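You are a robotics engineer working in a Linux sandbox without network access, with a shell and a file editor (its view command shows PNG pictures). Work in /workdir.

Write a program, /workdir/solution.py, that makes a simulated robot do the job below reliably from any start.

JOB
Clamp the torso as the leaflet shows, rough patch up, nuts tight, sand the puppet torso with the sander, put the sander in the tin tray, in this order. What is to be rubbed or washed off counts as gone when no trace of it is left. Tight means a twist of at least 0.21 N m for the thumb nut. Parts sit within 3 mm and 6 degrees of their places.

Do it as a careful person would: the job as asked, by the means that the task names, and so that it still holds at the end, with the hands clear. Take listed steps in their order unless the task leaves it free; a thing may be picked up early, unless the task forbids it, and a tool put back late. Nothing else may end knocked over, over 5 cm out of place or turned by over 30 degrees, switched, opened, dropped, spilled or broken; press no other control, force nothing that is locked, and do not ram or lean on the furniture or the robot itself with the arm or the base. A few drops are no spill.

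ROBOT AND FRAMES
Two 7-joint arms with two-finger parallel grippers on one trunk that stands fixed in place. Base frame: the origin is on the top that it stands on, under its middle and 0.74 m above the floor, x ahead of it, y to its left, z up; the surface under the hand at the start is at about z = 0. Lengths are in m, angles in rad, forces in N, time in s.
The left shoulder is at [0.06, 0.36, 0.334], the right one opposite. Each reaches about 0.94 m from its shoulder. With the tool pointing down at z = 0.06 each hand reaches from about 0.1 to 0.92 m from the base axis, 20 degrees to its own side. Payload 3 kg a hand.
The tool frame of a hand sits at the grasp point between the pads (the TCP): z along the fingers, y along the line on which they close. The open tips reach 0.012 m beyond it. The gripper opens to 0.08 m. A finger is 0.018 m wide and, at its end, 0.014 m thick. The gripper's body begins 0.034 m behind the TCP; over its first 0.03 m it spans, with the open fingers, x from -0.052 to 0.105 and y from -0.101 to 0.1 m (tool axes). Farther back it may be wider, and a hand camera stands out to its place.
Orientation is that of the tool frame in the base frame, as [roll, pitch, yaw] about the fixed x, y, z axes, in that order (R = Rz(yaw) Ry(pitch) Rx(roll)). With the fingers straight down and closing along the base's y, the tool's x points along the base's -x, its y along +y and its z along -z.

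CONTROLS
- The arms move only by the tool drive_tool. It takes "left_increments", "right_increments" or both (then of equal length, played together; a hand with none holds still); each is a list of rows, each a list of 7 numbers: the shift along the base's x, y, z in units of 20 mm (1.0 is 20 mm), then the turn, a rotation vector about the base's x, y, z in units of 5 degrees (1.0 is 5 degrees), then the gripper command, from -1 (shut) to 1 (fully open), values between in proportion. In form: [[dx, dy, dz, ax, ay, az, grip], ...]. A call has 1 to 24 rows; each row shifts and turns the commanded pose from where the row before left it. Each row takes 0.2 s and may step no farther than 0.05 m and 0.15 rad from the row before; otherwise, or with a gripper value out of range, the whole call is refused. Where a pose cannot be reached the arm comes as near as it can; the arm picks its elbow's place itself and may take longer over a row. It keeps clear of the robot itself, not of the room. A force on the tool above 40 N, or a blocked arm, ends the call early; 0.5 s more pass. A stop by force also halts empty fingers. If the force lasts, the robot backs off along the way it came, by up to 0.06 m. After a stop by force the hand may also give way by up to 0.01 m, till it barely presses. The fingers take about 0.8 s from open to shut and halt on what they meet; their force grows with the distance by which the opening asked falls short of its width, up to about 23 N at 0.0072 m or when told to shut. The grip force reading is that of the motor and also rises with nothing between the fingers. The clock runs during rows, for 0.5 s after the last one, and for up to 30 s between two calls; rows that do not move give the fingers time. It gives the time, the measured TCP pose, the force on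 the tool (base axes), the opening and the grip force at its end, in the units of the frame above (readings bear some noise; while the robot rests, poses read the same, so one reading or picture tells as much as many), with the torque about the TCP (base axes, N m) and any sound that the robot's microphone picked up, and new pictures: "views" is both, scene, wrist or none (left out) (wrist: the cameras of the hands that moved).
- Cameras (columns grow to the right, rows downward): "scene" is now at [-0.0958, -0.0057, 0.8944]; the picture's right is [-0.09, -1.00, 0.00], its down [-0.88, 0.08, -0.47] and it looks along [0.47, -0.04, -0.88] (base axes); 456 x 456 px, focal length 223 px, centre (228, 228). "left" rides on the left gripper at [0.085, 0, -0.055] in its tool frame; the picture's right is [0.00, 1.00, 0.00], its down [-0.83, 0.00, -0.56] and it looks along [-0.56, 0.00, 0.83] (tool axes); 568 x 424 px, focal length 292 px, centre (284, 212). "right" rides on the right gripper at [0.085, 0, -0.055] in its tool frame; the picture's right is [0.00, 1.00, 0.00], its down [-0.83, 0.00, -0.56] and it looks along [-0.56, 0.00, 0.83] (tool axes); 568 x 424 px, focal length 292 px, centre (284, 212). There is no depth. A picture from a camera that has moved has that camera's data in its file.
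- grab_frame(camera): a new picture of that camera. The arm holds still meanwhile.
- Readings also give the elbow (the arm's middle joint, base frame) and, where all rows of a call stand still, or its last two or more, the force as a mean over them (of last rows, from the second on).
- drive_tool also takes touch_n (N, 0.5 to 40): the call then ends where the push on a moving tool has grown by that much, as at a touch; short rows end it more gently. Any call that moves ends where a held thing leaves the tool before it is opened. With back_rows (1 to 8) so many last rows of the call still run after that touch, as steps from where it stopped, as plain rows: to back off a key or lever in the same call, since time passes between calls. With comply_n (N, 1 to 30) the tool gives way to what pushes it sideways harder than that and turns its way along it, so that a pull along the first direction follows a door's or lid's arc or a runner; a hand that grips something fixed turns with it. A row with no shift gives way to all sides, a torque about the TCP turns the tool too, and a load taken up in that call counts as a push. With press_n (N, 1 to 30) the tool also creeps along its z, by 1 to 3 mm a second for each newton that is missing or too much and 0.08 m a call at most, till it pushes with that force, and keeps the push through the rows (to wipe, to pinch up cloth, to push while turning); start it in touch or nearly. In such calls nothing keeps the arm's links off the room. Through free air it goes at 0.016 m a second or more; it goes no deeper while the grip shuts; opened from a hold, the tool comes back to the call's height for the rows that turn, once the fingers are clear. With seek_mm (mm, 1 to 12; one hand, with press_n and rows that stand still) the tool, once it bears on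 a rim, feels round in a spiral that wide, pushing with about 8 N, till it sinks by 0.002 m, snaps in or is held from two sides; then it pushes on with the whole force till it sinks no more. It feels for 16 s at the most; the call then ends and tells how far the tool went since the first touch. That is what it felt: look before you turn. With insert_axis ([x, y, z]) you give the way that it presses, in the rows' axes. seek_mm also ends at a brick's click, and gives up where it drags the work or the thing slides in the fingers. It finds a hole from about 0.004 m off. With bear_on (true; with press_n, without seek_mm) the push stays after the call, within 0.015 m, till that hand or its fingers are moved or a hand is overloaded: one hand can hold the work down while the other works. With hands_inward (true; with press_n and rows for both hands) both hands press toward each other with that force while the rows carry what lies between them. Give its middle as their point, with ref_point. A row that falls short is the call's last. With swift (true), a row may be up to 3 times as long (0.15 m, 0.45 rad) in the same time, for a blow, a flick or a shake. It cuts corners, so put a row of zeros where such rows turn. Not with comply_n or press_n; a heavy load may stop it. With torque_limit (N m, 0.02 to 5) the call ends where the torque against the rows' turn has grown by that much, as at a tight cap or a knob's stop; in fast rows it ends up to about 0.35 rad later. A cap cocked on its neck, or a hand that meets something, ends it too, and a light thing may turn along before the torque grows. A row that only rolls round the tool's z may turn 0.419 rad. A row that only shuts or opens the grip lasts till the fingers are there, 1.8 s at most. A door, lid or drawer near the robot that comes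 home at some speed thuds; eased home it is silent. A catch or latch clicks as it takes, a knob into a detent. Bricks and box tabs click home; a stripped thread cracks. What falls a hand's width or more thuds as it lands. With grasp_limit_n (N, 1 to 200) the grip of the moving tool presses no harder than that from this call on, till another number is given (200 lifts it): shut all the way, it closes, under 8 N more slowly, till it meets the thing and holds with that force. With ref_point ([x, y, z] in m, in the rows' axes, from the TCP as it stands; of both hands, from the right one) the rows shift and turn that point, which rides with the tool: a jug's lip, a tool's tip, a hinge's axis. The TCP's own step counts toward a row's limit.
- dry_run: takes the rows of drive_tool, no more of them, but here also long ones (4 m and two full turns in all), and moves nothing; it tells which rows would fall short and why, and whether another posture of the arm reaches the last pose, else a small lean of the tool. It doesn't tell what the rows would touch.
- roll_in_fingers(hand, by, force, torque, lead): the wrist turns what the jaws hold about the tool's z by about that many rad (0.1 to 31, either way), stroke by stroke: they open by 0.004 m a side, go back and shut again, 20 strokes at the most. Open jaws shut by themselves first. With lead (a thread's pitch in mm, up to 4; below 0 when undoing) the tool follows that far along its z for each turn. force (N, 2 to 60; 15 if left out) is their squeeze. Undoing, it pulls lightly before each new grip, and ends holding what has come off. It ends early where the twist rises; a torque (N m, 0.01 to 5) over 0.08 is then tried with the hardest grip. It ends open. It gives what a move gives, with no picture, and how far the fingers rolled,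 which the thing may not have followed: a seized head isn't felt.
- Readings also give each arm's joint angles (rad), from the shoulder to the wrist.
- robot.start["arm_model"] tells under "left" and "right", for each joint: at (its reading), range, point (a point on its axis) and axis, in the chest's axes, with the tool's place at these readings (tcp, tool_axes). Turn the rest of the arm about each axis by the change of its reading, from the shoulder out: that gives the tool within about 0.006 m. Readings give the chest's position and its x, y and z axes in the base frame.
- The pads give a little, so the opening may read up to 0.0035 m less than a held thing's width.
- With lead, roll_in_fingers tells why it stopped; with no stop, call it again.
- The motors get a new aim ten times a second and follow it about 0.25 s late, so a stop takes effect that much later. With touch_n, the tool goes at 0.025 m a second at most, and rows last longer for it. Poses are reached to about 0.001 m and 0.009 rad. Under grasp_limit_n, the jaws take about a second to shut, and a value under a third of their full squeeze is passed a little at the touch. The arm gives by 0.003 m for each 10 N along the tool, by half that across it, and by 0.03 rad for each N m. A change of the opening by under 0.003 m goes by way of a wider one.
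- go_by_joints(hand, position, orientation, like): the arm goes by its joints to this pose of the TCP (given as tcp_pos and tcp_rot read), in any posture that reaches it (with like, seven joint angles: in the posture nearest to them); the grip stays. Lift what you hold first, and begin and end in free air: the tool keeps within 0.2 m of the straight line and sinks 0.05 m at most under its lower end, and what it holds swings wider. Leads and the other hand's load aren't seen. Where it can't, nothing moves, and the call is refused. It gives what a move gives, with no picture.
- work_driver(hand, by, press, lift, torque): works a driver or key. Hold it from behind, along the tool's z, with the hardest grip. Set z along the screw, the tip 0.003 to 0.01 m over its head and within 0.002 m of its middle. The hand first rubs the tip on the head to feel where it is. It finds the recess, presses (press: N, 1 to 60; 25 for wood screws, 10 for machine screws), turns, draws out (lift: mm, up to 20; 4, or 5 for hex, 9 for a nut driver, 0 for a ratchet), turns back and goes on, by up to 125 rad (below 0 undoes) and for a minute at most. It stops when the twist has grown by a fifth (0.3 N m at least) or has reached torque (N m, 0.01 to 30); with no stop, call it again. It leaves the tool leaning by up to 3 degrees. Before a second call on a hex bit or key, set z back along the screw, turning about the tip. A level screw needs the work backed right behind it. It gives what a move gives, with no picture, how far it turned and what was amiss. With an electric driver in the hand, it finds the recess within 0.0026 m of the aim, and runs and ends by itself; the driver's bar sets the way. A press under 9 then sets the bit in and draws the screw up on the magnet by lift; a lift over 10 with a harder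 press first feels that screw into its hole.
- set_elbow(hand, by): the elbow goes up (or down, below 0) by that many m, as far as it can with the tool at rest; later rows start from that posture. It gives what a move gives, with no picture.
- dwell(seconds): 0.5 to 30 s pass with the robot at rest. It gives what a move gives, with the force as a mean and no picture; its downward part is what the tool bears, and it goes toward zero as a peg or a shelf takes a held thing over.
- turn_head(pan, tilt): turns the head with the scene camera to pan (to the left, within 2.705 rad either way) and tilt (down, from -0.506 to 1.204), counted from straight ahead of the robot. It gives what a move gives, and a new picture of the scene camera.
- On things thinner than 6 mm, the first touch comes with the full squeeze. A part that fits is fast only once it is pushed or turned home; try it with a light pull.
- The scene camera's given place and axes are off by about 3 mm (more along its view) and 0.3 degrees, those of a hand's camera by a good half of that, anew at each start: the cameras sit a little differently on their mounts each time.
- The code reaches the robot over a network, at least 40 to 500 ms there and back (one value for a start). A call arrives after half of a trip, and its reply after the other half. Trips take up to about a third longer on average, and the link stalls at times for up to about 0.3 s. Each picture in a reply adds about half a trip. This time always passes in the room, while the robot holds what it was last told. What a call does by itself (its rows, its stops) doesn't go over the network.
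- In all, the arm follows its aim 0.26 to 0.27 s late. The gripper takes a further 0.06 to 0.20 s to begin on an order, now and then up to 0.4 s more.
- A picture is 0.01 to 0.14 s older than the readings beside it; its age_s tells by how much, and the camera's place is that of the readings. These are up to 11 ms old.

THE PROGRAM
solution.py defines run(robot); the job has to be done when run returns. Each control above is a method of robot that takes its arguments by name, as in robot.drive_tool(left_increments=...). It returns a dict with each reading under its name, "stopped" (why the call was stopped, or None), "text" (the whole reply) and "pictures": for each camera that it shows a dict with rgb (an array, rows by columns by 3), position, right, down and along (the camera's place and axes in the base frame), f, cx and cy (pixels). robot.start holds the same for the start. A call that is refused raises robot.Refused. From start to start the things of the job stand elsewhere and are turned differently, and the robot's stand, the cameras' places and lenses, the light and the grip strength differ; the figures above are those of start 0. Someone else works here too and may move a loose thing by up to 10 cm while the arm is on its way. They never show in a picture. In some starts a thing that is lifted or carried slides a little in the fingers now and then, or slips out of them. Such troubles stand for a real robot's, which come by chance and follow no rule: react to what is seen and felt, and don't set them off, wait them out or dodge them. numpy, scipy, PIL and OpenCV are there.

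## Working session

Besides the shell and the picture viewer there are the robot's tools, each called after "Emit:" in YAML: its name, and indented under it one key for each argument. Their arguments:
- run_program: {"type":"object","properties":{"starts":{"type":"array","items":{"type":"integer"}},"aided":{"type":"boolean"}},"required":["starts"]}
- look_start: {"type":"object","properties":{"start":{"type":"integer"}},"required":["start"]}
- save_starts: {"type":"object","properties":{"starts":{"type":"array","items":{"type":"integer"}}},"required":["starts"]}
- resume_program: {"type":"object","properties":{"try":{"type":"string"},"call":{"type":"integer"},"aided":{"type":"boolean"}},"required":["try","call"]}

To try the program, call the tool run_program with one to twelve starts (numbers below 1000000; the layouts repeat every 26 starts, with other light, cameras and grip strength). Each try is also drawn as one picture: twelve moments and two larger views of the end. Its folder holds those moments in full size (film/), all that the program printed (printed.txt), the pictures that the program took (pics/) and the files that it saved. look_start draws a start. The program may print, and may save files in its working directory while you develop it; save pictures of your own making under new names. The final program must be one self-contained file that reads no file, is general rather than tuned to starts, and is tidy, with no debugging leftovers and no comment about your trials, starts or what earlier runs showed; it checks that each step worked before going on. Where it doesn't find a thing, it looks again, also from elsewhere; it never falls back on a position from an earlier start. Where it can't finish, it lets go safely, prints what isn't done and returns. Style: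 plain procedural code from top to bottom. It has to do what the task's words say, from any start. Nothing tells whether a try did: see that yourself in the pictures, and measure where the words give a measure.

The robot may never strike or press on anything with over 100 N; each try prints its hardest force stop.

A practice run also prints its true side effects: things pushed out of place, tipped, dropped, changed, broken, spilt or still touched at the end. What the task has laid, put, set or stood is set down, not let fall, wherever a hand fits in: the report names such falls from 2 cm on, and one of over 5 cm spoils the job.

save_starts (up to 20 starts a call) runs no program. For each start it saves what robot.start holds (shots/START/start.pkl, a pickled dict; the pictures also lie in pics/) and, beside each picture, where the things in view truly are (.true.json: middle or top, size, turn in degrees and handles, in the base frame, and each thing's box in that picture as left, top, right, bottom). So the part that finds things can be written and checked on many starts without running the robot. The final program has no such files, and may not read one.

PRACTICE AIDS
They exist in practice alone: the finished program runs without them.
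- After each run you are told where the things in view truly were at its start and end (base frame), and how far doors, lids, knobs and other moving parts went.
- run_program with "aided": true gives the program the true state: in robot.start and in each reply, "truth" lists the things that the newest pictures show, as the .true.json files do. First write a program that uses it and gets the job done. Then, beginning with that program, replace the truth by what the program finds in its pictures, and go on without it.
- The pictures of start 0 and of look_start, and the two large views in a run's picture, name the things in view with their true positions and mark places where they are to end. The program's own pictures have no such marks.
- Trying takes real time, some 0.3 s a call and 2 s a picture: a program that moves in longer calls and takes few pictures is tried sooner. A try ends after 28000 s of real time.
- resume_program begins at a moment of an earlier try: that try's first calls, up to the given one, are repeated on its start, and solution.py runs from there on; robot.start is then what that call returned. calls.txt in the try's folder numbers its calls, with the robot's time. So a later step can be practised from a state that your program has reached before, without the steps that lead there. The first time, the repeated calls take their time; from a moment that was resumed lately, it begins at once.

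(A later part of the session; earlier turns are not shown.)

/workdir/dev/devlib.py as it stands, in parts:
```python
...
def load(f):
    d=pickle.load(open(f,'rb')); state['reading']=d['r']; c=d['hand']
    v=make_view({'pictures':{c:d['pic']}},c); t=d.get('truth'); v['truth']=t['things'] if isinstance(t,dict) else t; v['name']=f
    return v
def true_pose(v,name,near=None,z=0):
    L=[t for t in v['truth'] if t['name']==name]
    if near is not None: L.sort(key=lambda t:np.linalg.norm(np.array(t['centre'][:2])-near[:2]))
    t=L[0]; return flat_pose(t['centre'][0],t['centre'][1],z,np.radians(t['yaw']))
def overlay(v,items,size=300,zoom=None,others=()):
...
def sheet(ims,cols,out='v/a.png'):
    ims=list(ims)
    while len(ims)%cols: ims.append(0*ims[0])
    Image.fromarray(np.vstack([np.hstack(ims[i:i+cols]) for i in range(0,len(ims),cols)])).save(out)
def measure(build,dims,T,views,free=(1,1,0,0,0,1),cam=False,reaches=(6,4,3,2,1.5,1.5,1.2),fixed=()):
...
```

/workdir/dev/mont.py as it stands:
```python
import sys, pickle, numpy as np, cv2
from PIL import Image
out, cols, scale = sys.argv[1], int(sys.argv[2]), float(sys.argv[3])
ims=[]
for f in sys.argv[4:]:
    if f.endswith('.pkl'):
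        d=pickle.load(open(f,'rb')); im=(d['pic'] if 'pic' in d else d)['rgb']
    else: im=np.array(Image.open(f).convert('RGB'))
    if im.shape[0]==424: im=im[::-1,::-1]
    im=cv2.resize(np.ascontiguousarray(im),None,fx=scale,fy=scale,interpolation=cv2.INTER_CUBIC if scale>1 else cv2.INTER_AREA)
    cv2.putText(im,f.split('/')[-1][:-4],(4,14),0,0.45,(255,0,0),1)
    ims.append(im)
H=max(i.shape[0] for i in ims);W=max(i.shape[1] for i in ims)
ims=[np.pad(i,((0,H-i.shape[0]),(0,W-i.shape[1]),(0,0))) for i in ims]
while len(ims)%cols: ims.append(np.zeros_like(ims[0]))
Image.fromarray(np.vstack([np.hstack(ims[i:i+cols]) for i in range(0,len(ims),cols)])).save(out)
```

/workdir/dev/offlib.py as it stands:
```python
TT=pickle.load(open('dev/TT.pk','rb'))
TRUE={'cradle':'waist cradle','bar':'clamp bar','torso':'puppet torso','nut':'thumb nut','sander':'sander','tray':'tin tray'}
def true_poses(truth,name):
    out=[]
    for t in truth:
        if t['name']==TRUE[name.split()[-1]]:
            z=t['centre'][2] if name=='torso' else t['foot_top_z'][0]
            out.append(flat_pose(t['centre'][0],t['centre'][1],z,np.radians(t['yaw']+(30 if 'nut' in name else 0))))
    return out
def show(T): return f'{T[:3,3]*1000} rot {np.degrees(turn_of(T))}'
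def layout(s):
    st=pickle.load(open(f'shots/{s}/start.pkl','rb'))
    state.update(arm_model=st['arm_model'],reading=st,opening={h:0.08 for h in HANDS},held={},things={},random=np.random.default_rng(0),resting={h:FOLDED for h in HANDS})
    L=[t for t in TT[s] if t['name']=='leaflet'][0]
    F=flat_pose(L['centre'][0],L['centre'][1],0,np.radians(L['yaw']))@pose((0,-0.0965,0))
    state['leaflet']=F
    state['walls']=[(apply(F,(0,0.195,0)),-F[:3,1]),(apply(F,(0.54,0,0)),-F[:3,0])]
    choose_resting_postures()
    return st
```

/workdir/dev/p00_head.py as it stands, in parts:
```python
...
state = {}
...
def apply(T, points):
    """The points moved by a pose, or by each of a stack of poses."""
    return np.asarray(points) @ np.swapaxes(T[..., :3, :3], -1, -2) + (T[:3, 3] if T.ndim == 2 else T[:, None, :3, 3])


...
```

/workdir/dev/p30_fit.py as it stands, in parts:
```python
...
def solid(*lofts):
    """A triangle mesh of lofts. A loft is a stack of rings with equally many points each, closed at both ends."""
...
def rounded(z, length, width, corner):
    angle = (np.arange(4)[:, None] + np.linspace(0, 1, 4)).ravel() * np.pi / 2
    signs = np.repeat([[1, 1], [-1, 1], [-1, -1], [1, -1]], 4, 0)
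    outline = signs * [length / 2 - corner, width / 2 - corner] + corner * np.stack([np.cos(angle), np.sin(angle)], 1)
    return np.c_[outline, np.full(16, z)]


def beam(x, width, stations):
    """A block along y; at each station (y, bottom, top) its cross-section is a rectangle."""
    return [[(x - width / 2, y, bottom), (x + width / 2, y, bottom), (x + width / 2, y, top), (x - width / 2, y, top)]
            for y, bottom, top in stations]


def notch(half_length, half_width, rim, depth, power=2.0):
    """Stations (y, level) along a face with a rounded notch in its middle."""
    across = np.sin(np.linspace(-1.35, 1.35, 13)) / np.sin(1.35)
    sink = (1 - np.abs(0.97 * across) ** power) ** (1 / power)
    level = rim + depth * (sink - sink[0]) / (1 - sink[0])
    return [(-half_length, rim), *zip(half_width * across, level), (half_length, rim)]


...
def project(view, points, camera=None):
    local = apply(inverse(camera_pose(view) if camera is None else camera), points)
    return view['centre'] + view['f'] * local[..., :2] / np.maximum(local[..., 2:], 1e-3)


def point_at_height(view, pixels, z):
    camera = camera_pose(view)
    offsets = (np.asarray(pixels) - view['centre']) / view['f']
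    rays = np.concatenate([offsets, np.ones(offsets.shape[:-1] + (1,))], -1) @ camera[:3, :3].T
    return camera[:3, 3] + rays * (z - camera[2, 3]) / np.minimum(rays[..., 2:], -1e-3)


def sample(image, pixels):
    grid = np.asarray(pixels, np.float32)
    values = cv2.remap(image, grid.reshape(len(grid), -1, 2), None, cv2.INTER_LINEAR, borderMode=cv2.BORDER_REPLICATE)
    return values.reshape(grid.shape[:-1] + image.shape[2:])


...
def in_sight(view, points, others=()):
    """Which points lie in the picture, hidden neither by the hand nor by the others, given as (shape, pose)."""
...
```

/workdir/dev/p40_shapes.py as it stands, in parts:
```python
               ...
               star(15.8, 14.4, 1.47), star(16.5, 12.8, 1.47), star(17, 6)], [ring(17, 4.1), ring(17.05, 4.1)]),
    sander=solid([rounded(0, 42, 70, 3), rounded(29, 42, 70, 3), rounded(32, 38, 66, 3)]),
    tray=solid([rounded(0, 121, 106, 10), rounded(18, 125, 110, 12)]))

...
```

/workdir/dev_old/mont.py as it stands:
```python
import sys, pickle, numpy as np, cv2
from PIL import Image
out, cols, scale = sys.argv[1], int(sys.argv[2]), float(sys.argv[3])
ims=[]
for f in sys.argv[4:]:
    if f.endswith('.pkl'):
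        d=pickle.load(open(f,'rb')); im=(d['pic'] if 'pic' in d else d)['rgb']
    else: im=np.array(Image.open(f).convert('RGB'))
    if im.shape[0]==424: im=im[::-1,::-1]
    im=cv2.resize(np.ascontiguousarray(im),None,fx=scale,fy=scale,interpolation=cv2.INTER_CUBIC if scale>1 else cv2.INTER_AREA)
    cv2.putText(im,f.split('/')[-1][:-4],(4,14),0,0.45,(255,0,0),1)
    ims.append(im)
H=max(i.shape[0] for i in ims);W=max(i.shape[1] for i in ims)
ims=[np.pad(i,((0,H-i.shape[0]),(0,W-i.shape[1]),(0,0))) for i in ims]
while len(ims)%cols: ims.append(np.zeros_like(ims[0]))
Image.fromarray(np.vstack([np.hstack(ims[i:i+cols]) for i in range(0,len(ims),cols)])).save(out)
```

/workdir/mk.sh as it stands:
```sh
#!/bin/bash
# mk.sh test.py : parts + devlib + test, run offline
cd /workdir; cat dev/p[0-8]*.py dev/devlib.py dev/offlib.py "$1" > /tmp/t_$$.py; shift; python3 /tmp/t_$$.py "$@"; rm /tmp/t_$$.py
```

View /workdir/v/a.png

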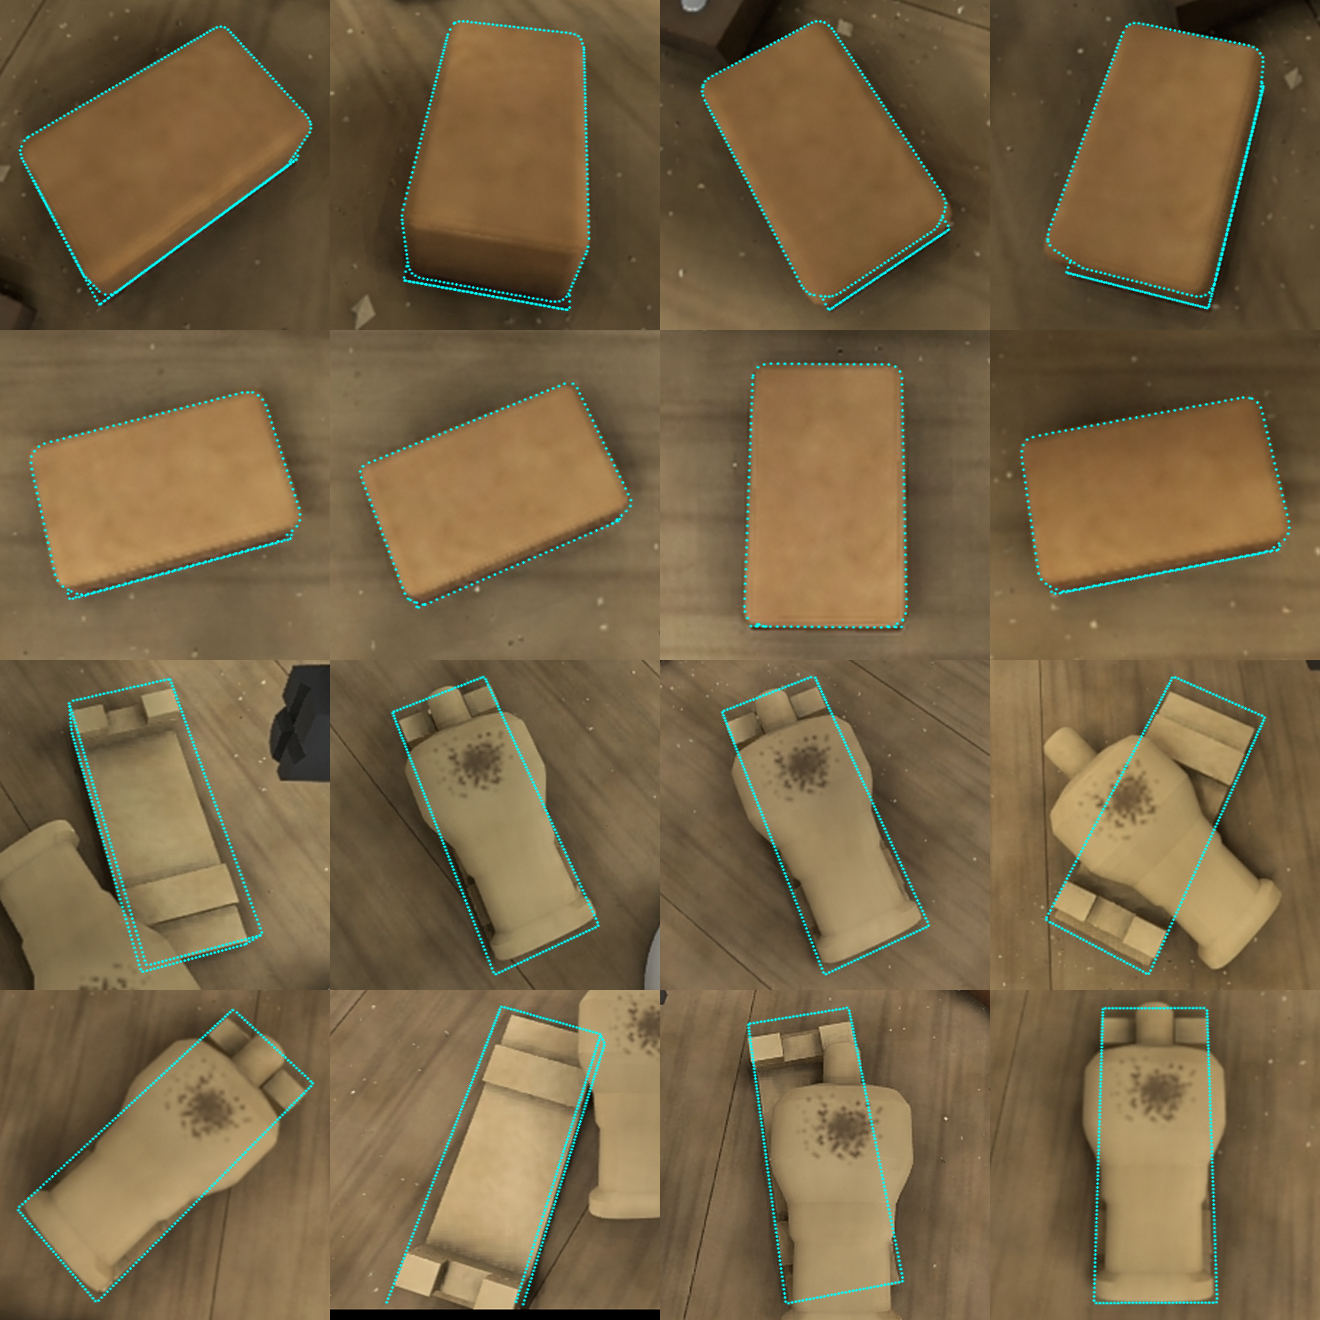

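```bash
cd /workdir && python3 dev/mont.py v/a.png 4 0.8 $(for s in 0 1 2 3 4 5 6 7 8 9 10 11; do ls shots/$s/pics/*scene.png; done)
```

```text
(no output)
```

View /workdir/v/a.png

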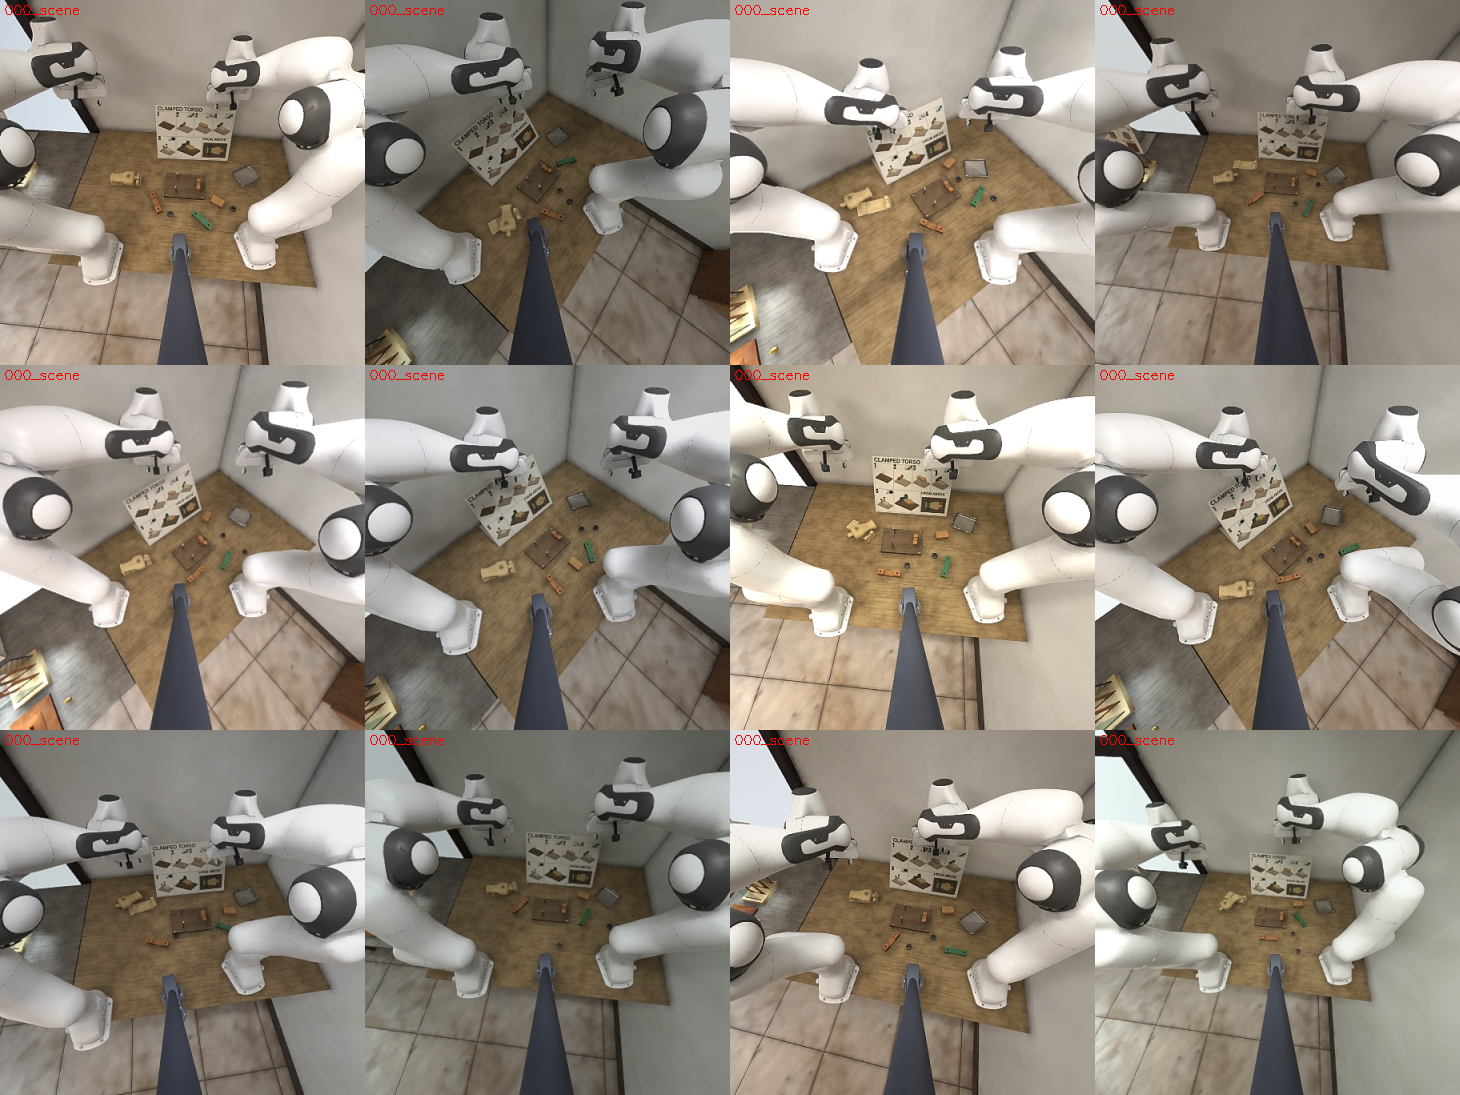

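```bash
cd /workdir && cat > dev/t22.py <<'EOF'
import matplotlib; matplotlib.use('Agg'); import matplotlib.pyplot as plt
EOF
python3 dev/t22.py; cat > dev/t22.py <<'EOF'
def chroma(rgb):
    t=np.log(cv2.GaussianBlur(rgb.astype(np.float32),(0,0),0.7)+4)
    return np.stack([t[...,0]-t[...,1],t[...,1]-t[...,2],t[...,1]],-1)
PTS=dict(cradle=[(0,y,18.7) for y in (-10,0,10)]+[(x,y,34) for x in (-6,6) for y in (-32,32,52,-52)],bar=[(x,y,26) for x in (-6,6) for y in range(-30,31,10)],
 nut=[(10*np.cos(a),10*np.sin(a),16) for a in range(6)],sander=[(x,y,31) for x in (-12,12) for y in (-25,0,25)],tray=[(x,y,4) for x in (-35,0,35) for y in (-30,0,30)],
 torso=[(x,y,16) for x in (-55,-40,-25,-10) for y in (-12,0,12)],jig=[(x,y,18) for x in (-85,-20,20,45) for y in (-45,0,45)])
rows=[]
for s in range(26):
    d=glob.glob(f'runs/00[789]_start{s}')[-1] if s not in (1,3) else f'runs/007_start{s}'
    J=None
    for f in sorted(glob.glob(d+'/*.pkl')):
        try: v=load(f)
        except Exception as e: continue
        c=chroma(v['rgb']); H,W=c.shape[:2]
        g=np.stack(np.meshgrid(np.arange(0,W,4),np.arange(0,H,4)),-1).reshape(-1,2)
        P=point_at_height(v,g,0); m=(np.hypot(P[:,0]-0.33,P[:,1])<0.36)&(P[:,0]>0.1)&(P[:,0]<0.55)
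        cc=c[g[m,1],g[m,0]]
        if len(cc)<50: continue
        cc=cc[cc[:,1]>0.6*np.percentile(cc[:,1],70)]
        ref=np.median(cc,0)
        typ='scene' if v['camera']=='scene' else 'over' if 'over' in f else 'near'
        rows.append((s,typ,'ref',ref)); 
        for x in cc[::40]: rows.append((s,typ,'table',x-ref))
        for k in TRUE:
            for T in true_poses(v['truth'],k):
                p=apply(T,np.array(PTS[k])/1000); ok=in_sight(v,p)
                if ok.all():
                    for x in sample(c,project(v,p)[None])[0]: rows.append((s,typ,k,x-ref))
pickle.dump(rows,open('dev/col.pk','wb'))
for typ in ('scene','over','near'):
    for k in ['ref','table']+list(TRUE):
        X=np.array([r[3] for r in rows if r[1]==typ and r[2]==k])
        if len(X): print(f'{typ:6}{k:7}{len(X):6}',*[np.round(np.percentile(X[:,i],[2,15,50,85,98]),2) for i in range(3)])
EOF
./mk.sh dev/t22.py
```

```text
scene ref        26 [0.14 0.17 0.19 0.22 0.23] [0.28 0.3  0.34 0.37 0.39] [4.36 4.55 4.67 4.76 4.87]
scene table     481 [-0.09 -0.02 -0.    0.01  0.11] [-0.09 -0.03 -0.    0.02  0.07] [-0.44 -0.2   0.01  0.12  0.41]
scene cradle    286 [0.08 0.12 0.15 0.17 0.19] [0.01 0.04 0.07 0.11 0.13] [-0.23 -0.04  0.05  0.11  0.17]
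scene bar       364 [-0.68 -0.65 -0.6  -0.46 -0.18] [-0.32 -0.02  0.02  0.04  0.06] [-0.28 -0.11 -0.02  0.09  0.64]
scene torso     312 [-0.06 -0.04 -0.04 -0.03 -0.03] [-0.03 -0.01  0.    0.02  0.03] [0.26 0.37 0.45 0.51 0.55]
scene nut       252 [-0.15 -0.11 -0.06 -0.03 -0.01] [-0.27 -0.23 -0.14 -0.07 -0.03] [-1.   -0.75 -0.53 -0.28 -0.13]
scene sander    150 [0.06 0.07 0.09 0.1  0.12] [0.05 0.07 0.09 0.12 0.14] [-0.1   0.02  0.1   0.2   0.27]
over  ref        24 [0.14 0.17 0.19 0.22 0.27] [0.29 0.3  0.33 0.37 0.4 ] [4.44 4.47 4.59 4.64 4.75]
over  table    3158 [-0.05 -0.01  0.    0.02  0.17] [-0.09 -0.03  0.    0.03  0.15] [-0.63 -0.26  0.01  0.21  0.35]
over  cradle    198 [0.15 0.16 0.17 0.19 0.2 ] [0.07 0.09 0.12 0.14 0.16] [-0.26 -0.03  0.1   0.23  0.34]
over  bar       322 [-0.69 -0.64 -0.55 -0.43 -0.39] [-0.18 -0.15 -0.06 -0.    0.02] [-0.06  0.07  0.26  0.48  0.52]
over  torso      12 [-0.04 -0.04 -0.03 -0.02 -0.  ] [0.01 0.02 0.03 0.04 0.05] [-0.01  0.3   0.44  0.48  0.52]
over  nut       282 [-0.18 -0.17 -0.16 -0.13 -0.06] [-0.33 -0.32 -0.3  -0.26 -0.14] [-0.77 -0.6  -0.31 -0.02  0.16]
over  sander    144 [0.07 0.08 0.11 0.13 0.14] [0.1  0.12 0.13 0.14 0.15] [-0.16 -0.07  0.16  0.36  0.45]
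over  tray       36 [-0.16 -0.15 -0.15 -0.14 -0.13] [-0.27 -0.26 -0.25 -0.24 -0.23] [0.2  0.23 0.34 0.44 0.57]
near  ref       304 [0.13 0.16 0.19 0.23 0.26] [0.28 0.31 0.34 0.38 0.42] [4.34 4.48 4.6  4.74 4.85]
near  table   63536 [-0.07 -0.02 -0.    0.02  0.18] [-0.09 -0.03 -0.    0.03  0.16] [-0.85 -0.34  0.    0.24  0.42]
near  cradle    759 [0.13 0.15 0.17 0.18 0.2 ] [0.05 0.08 0.11 0.14 0.16] [-0.35 -0.06  0.11  0.24  0.41]
near  bar      1162 [-0.75 -0.71 -0.65 -0.57 -0.46] [-0.11 -0.05  0.01  0.03  0.05] [-0.31 -0.04  0.13  0.28  0.51]
near  torso     684 [-0.05 -0.04 -0.03 -0.02 -0.  ] [-0.02 -0.01  0.01  0.02  0.04] [0.12 0.21 0.31 0.47 0.59]
near  nut      1488 [-0.18 -0.17 -0.16 -0.13 -0.06] [-0.33 -0.32 -0.29 -0.26 -0.14] [-0.91 -0.74 -0.48 -0.14  0.12]
near  sander    606 [0.07 0.08 0.11 0.12 0.13] [0.1  0.11 0.13 0.14 0.16] [-0.28 -0.02  0.18  0.33  0.47]
near  tray      378 [-0.16 -0.15 -0.14 -0.13 -0.12] [-0.29 -0.28 -0.25 -0.23 -0.21] [-0.05  0.11  0.33  0.5   0.63]Traceback (most recent call last):
  File "/workdir/dev/t22.py", line 1, in <module>
    import matplotlib; matplotlib.use('Agg'); import matplotlib.pyplot as plt
    ^^^^^^^^^^^^^^^^^
ModuleNotFoundError: No module named 'matplotlib'
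```

```bash
cd /workdir && cat > dev/t23.py <<'EOF'
def chroma(rgb):
    t=np.log(cv2.GaussianBlur(rgb.astype(np.float32),(0,0),1.0)+4)
    return np.stack([t[...,0]-t[...,1],t[...,1]-t[...,2],t[...,1]],-1)
ims=[]
for s,pat in ((2,'scene'),(7,'scene'),(3,'scene'),(2,'torso*a'),(7,'torso*a'),(11,'torso*a')):
    d=glob.glob(f'runs/00[789]_start{s}')[-1] if s not in (1,3) else f'runs/007_start{s}'
    v=load(glob.glob(f'{d}/{pat}.pkl')[0])
    c=chroma(v['rgb']); H,W=c.shape[:2]
    g=np.stack(np.meshgrid(np.arange(0,W,4),np.arange(0,H,4)),-1).reshape(-1,2)
    P=point_at_height(v,g,0); m=(np.hypot(P[:,0]-0.33,P[:,1])<0.36)&(P[:,0]>0.1)&(P[:,0]<0.55)
    cc=c[g[m,1],g[m,0]]; cc=cc[cc[:,1]>0.6*np.percentile(cc[:,1],70)]; c-=np.median(cc,0)
    a=np.clip(128+c*[900,700,0]+c[...,2:]*[0,0,200],0,255).astype('u1')
    if pat=='scene': cr=lambda x:cv2.resize(x[90:330,90:400],(480,360),interpolation=cv2.INTER_CUBIC)
    else: cr=lambda x:cv2.resize(x,(480,360),interpolation=cv2.INTER_AREA)
    ims.append(np.vstack([cr(v['rgb']),cr(a)]))
sheet(ims,3)
EOF
./mk.sh dev/t23.py
```

```text
(no output)
```

View /workdir/v/a.png

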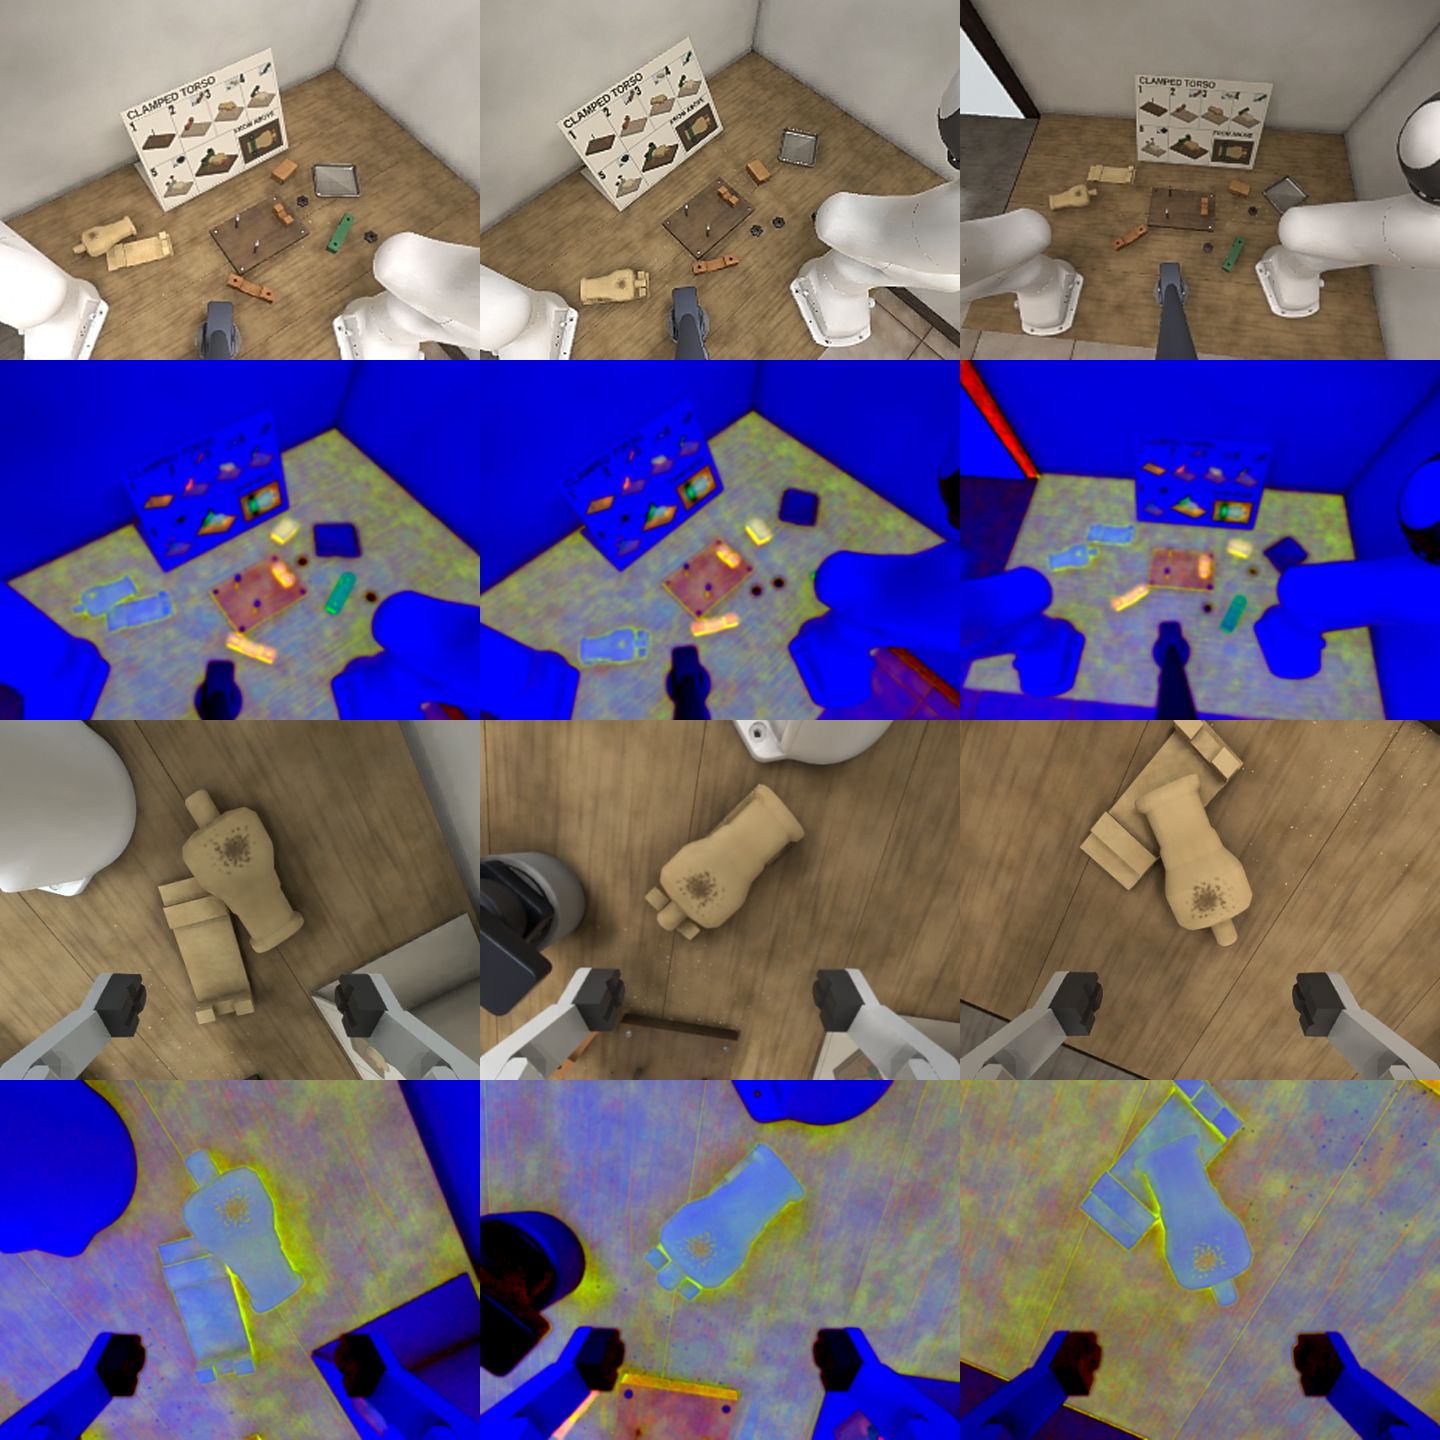

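```bash
cd /workdir && python3 - <<'EOF'
import re
s=open('dev/p40_shapes.py').read()
s=s.replace("""    sander=solid([rounded(0, 42, 70, 3), rounded(29, 42, 70, 3), rounded(32, 38, 66, 3)]),
    tray=solid([rounded(0, 121, 106, 10), rounded(18, 125, 110, 12)]))""","""    sander=solid([rounded(0, 41.2, 69, 3.5), rounded(27.5, 41.2, 68.4, 3.5), rounded(30, 39.5, 66.7, 3), rounded(31.5, 34, 61, 2)]),
    tray=solid([rounded(0, 121, 106, 10), rounded(18, 125, 110, 12)]),
    rest=solid(beam(0, 166, [(-32, 0, 6), (32, 0, 6)]), beam(-50, 26, [(-32, 6, 16), (32, 6, 16)]),
               beam(68, 20, [(y, 6, z) for y, z in notch(32, 12, 27, -9, 20)])),
    leaflet=solid([[(x, y, z) for y, z in ((0, 0), (150, 265), (190, 0))] for x in (-210, 210)]))""")
open('dev/p40_shapes.py','w').write(s)
EOF
cat > dev/t24.py <<'EOF'
def build(L,W,h,xw,ww,hw,xn,wn,hn,g): return solid(beam(0, L, [(-W/2, 0, h), (W/2, 0, h)]), beam(xw, ww, [(-W/2, h, hw), (W/2, h, hw)]),
               beam(xn, wn, [(y, h, z) for y, z in notch(W/2-2, g, hn, -9, 20)]))
dims=dict(L=166,W=64,h=6,xw=-50,ww=26,hw=16,xn=68,wn=20,hn=27,g=12)
ims=[]
for s in (2,9,3,8):
    state['camera_error']={c:np.eye(4) for c in ('left','right','scene')}
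    d=glob.glob(f'runs/00[789]_start{s}')[-1] if s not in (1,3) else f'runs/007_start{s}'
    V=[load(f) for f in glob.glob(d+'/torso*.pkl')]
    T=true_pose(V[0],'torso rest')
    dd,T=measure(build,dims,T,V,cam=True,fixed=('L','W','hn')); ims+=[overlay(v,[(build(**dd),T)],size=330) for v in V]
sheet(ims,4)
EOF
./mk.sh dev/t24.py
```

```text
{'L': 166.0, 'W': 64.0, 'h': 7.91, 'xw': -49.06, 'ww': 23.79, 'hw': 15.2, 'xn': 67.44, 'wn': 15.89, 'hn': 27.0, 'g': 12.03} pose [0.2122 0.2143 0.    ] [  0.       0.     -70.5793] med 0.28 share 0.85
{'L': 166.0, 'W': 64.0, 'h': 6.15, 'xw': -48.75, 'ww': 23.03, 'hw': 23.41, 'xn': 66.41, 'wn': 15.22, 'hn': 27.0, 'g': 12.16} pose [0.5169 0.2362 0.    ] [  0.       0.     -80.5039] med 0.42 share 0.79
{'L': 166.0, 'W': 64.0, 'h': 7.02, 'xw': -49.0, 'ww': 23.63, 'hw': 14.13, 'xn': 66.5, 'wn': 15.8, 'hn': 27.0, 'g': 12.74} pose [0.4337 0.1855 0.    ] [ -0.      -0.     -99.7063] med 0.16 share 0.9
{'L': 166.0, 'W': 64.0, 'h': 7.92, 'xw': -49.02, 'ww': 23.53, 'hw': 14.89, 'xn': 67.15, 'wn': 15.61, 'hn': 27.0, 'g': 12.08} pose [0.5183 0.048  0.    ] [  0.       0.     -84.0605] med 0.25 share 0.76
```

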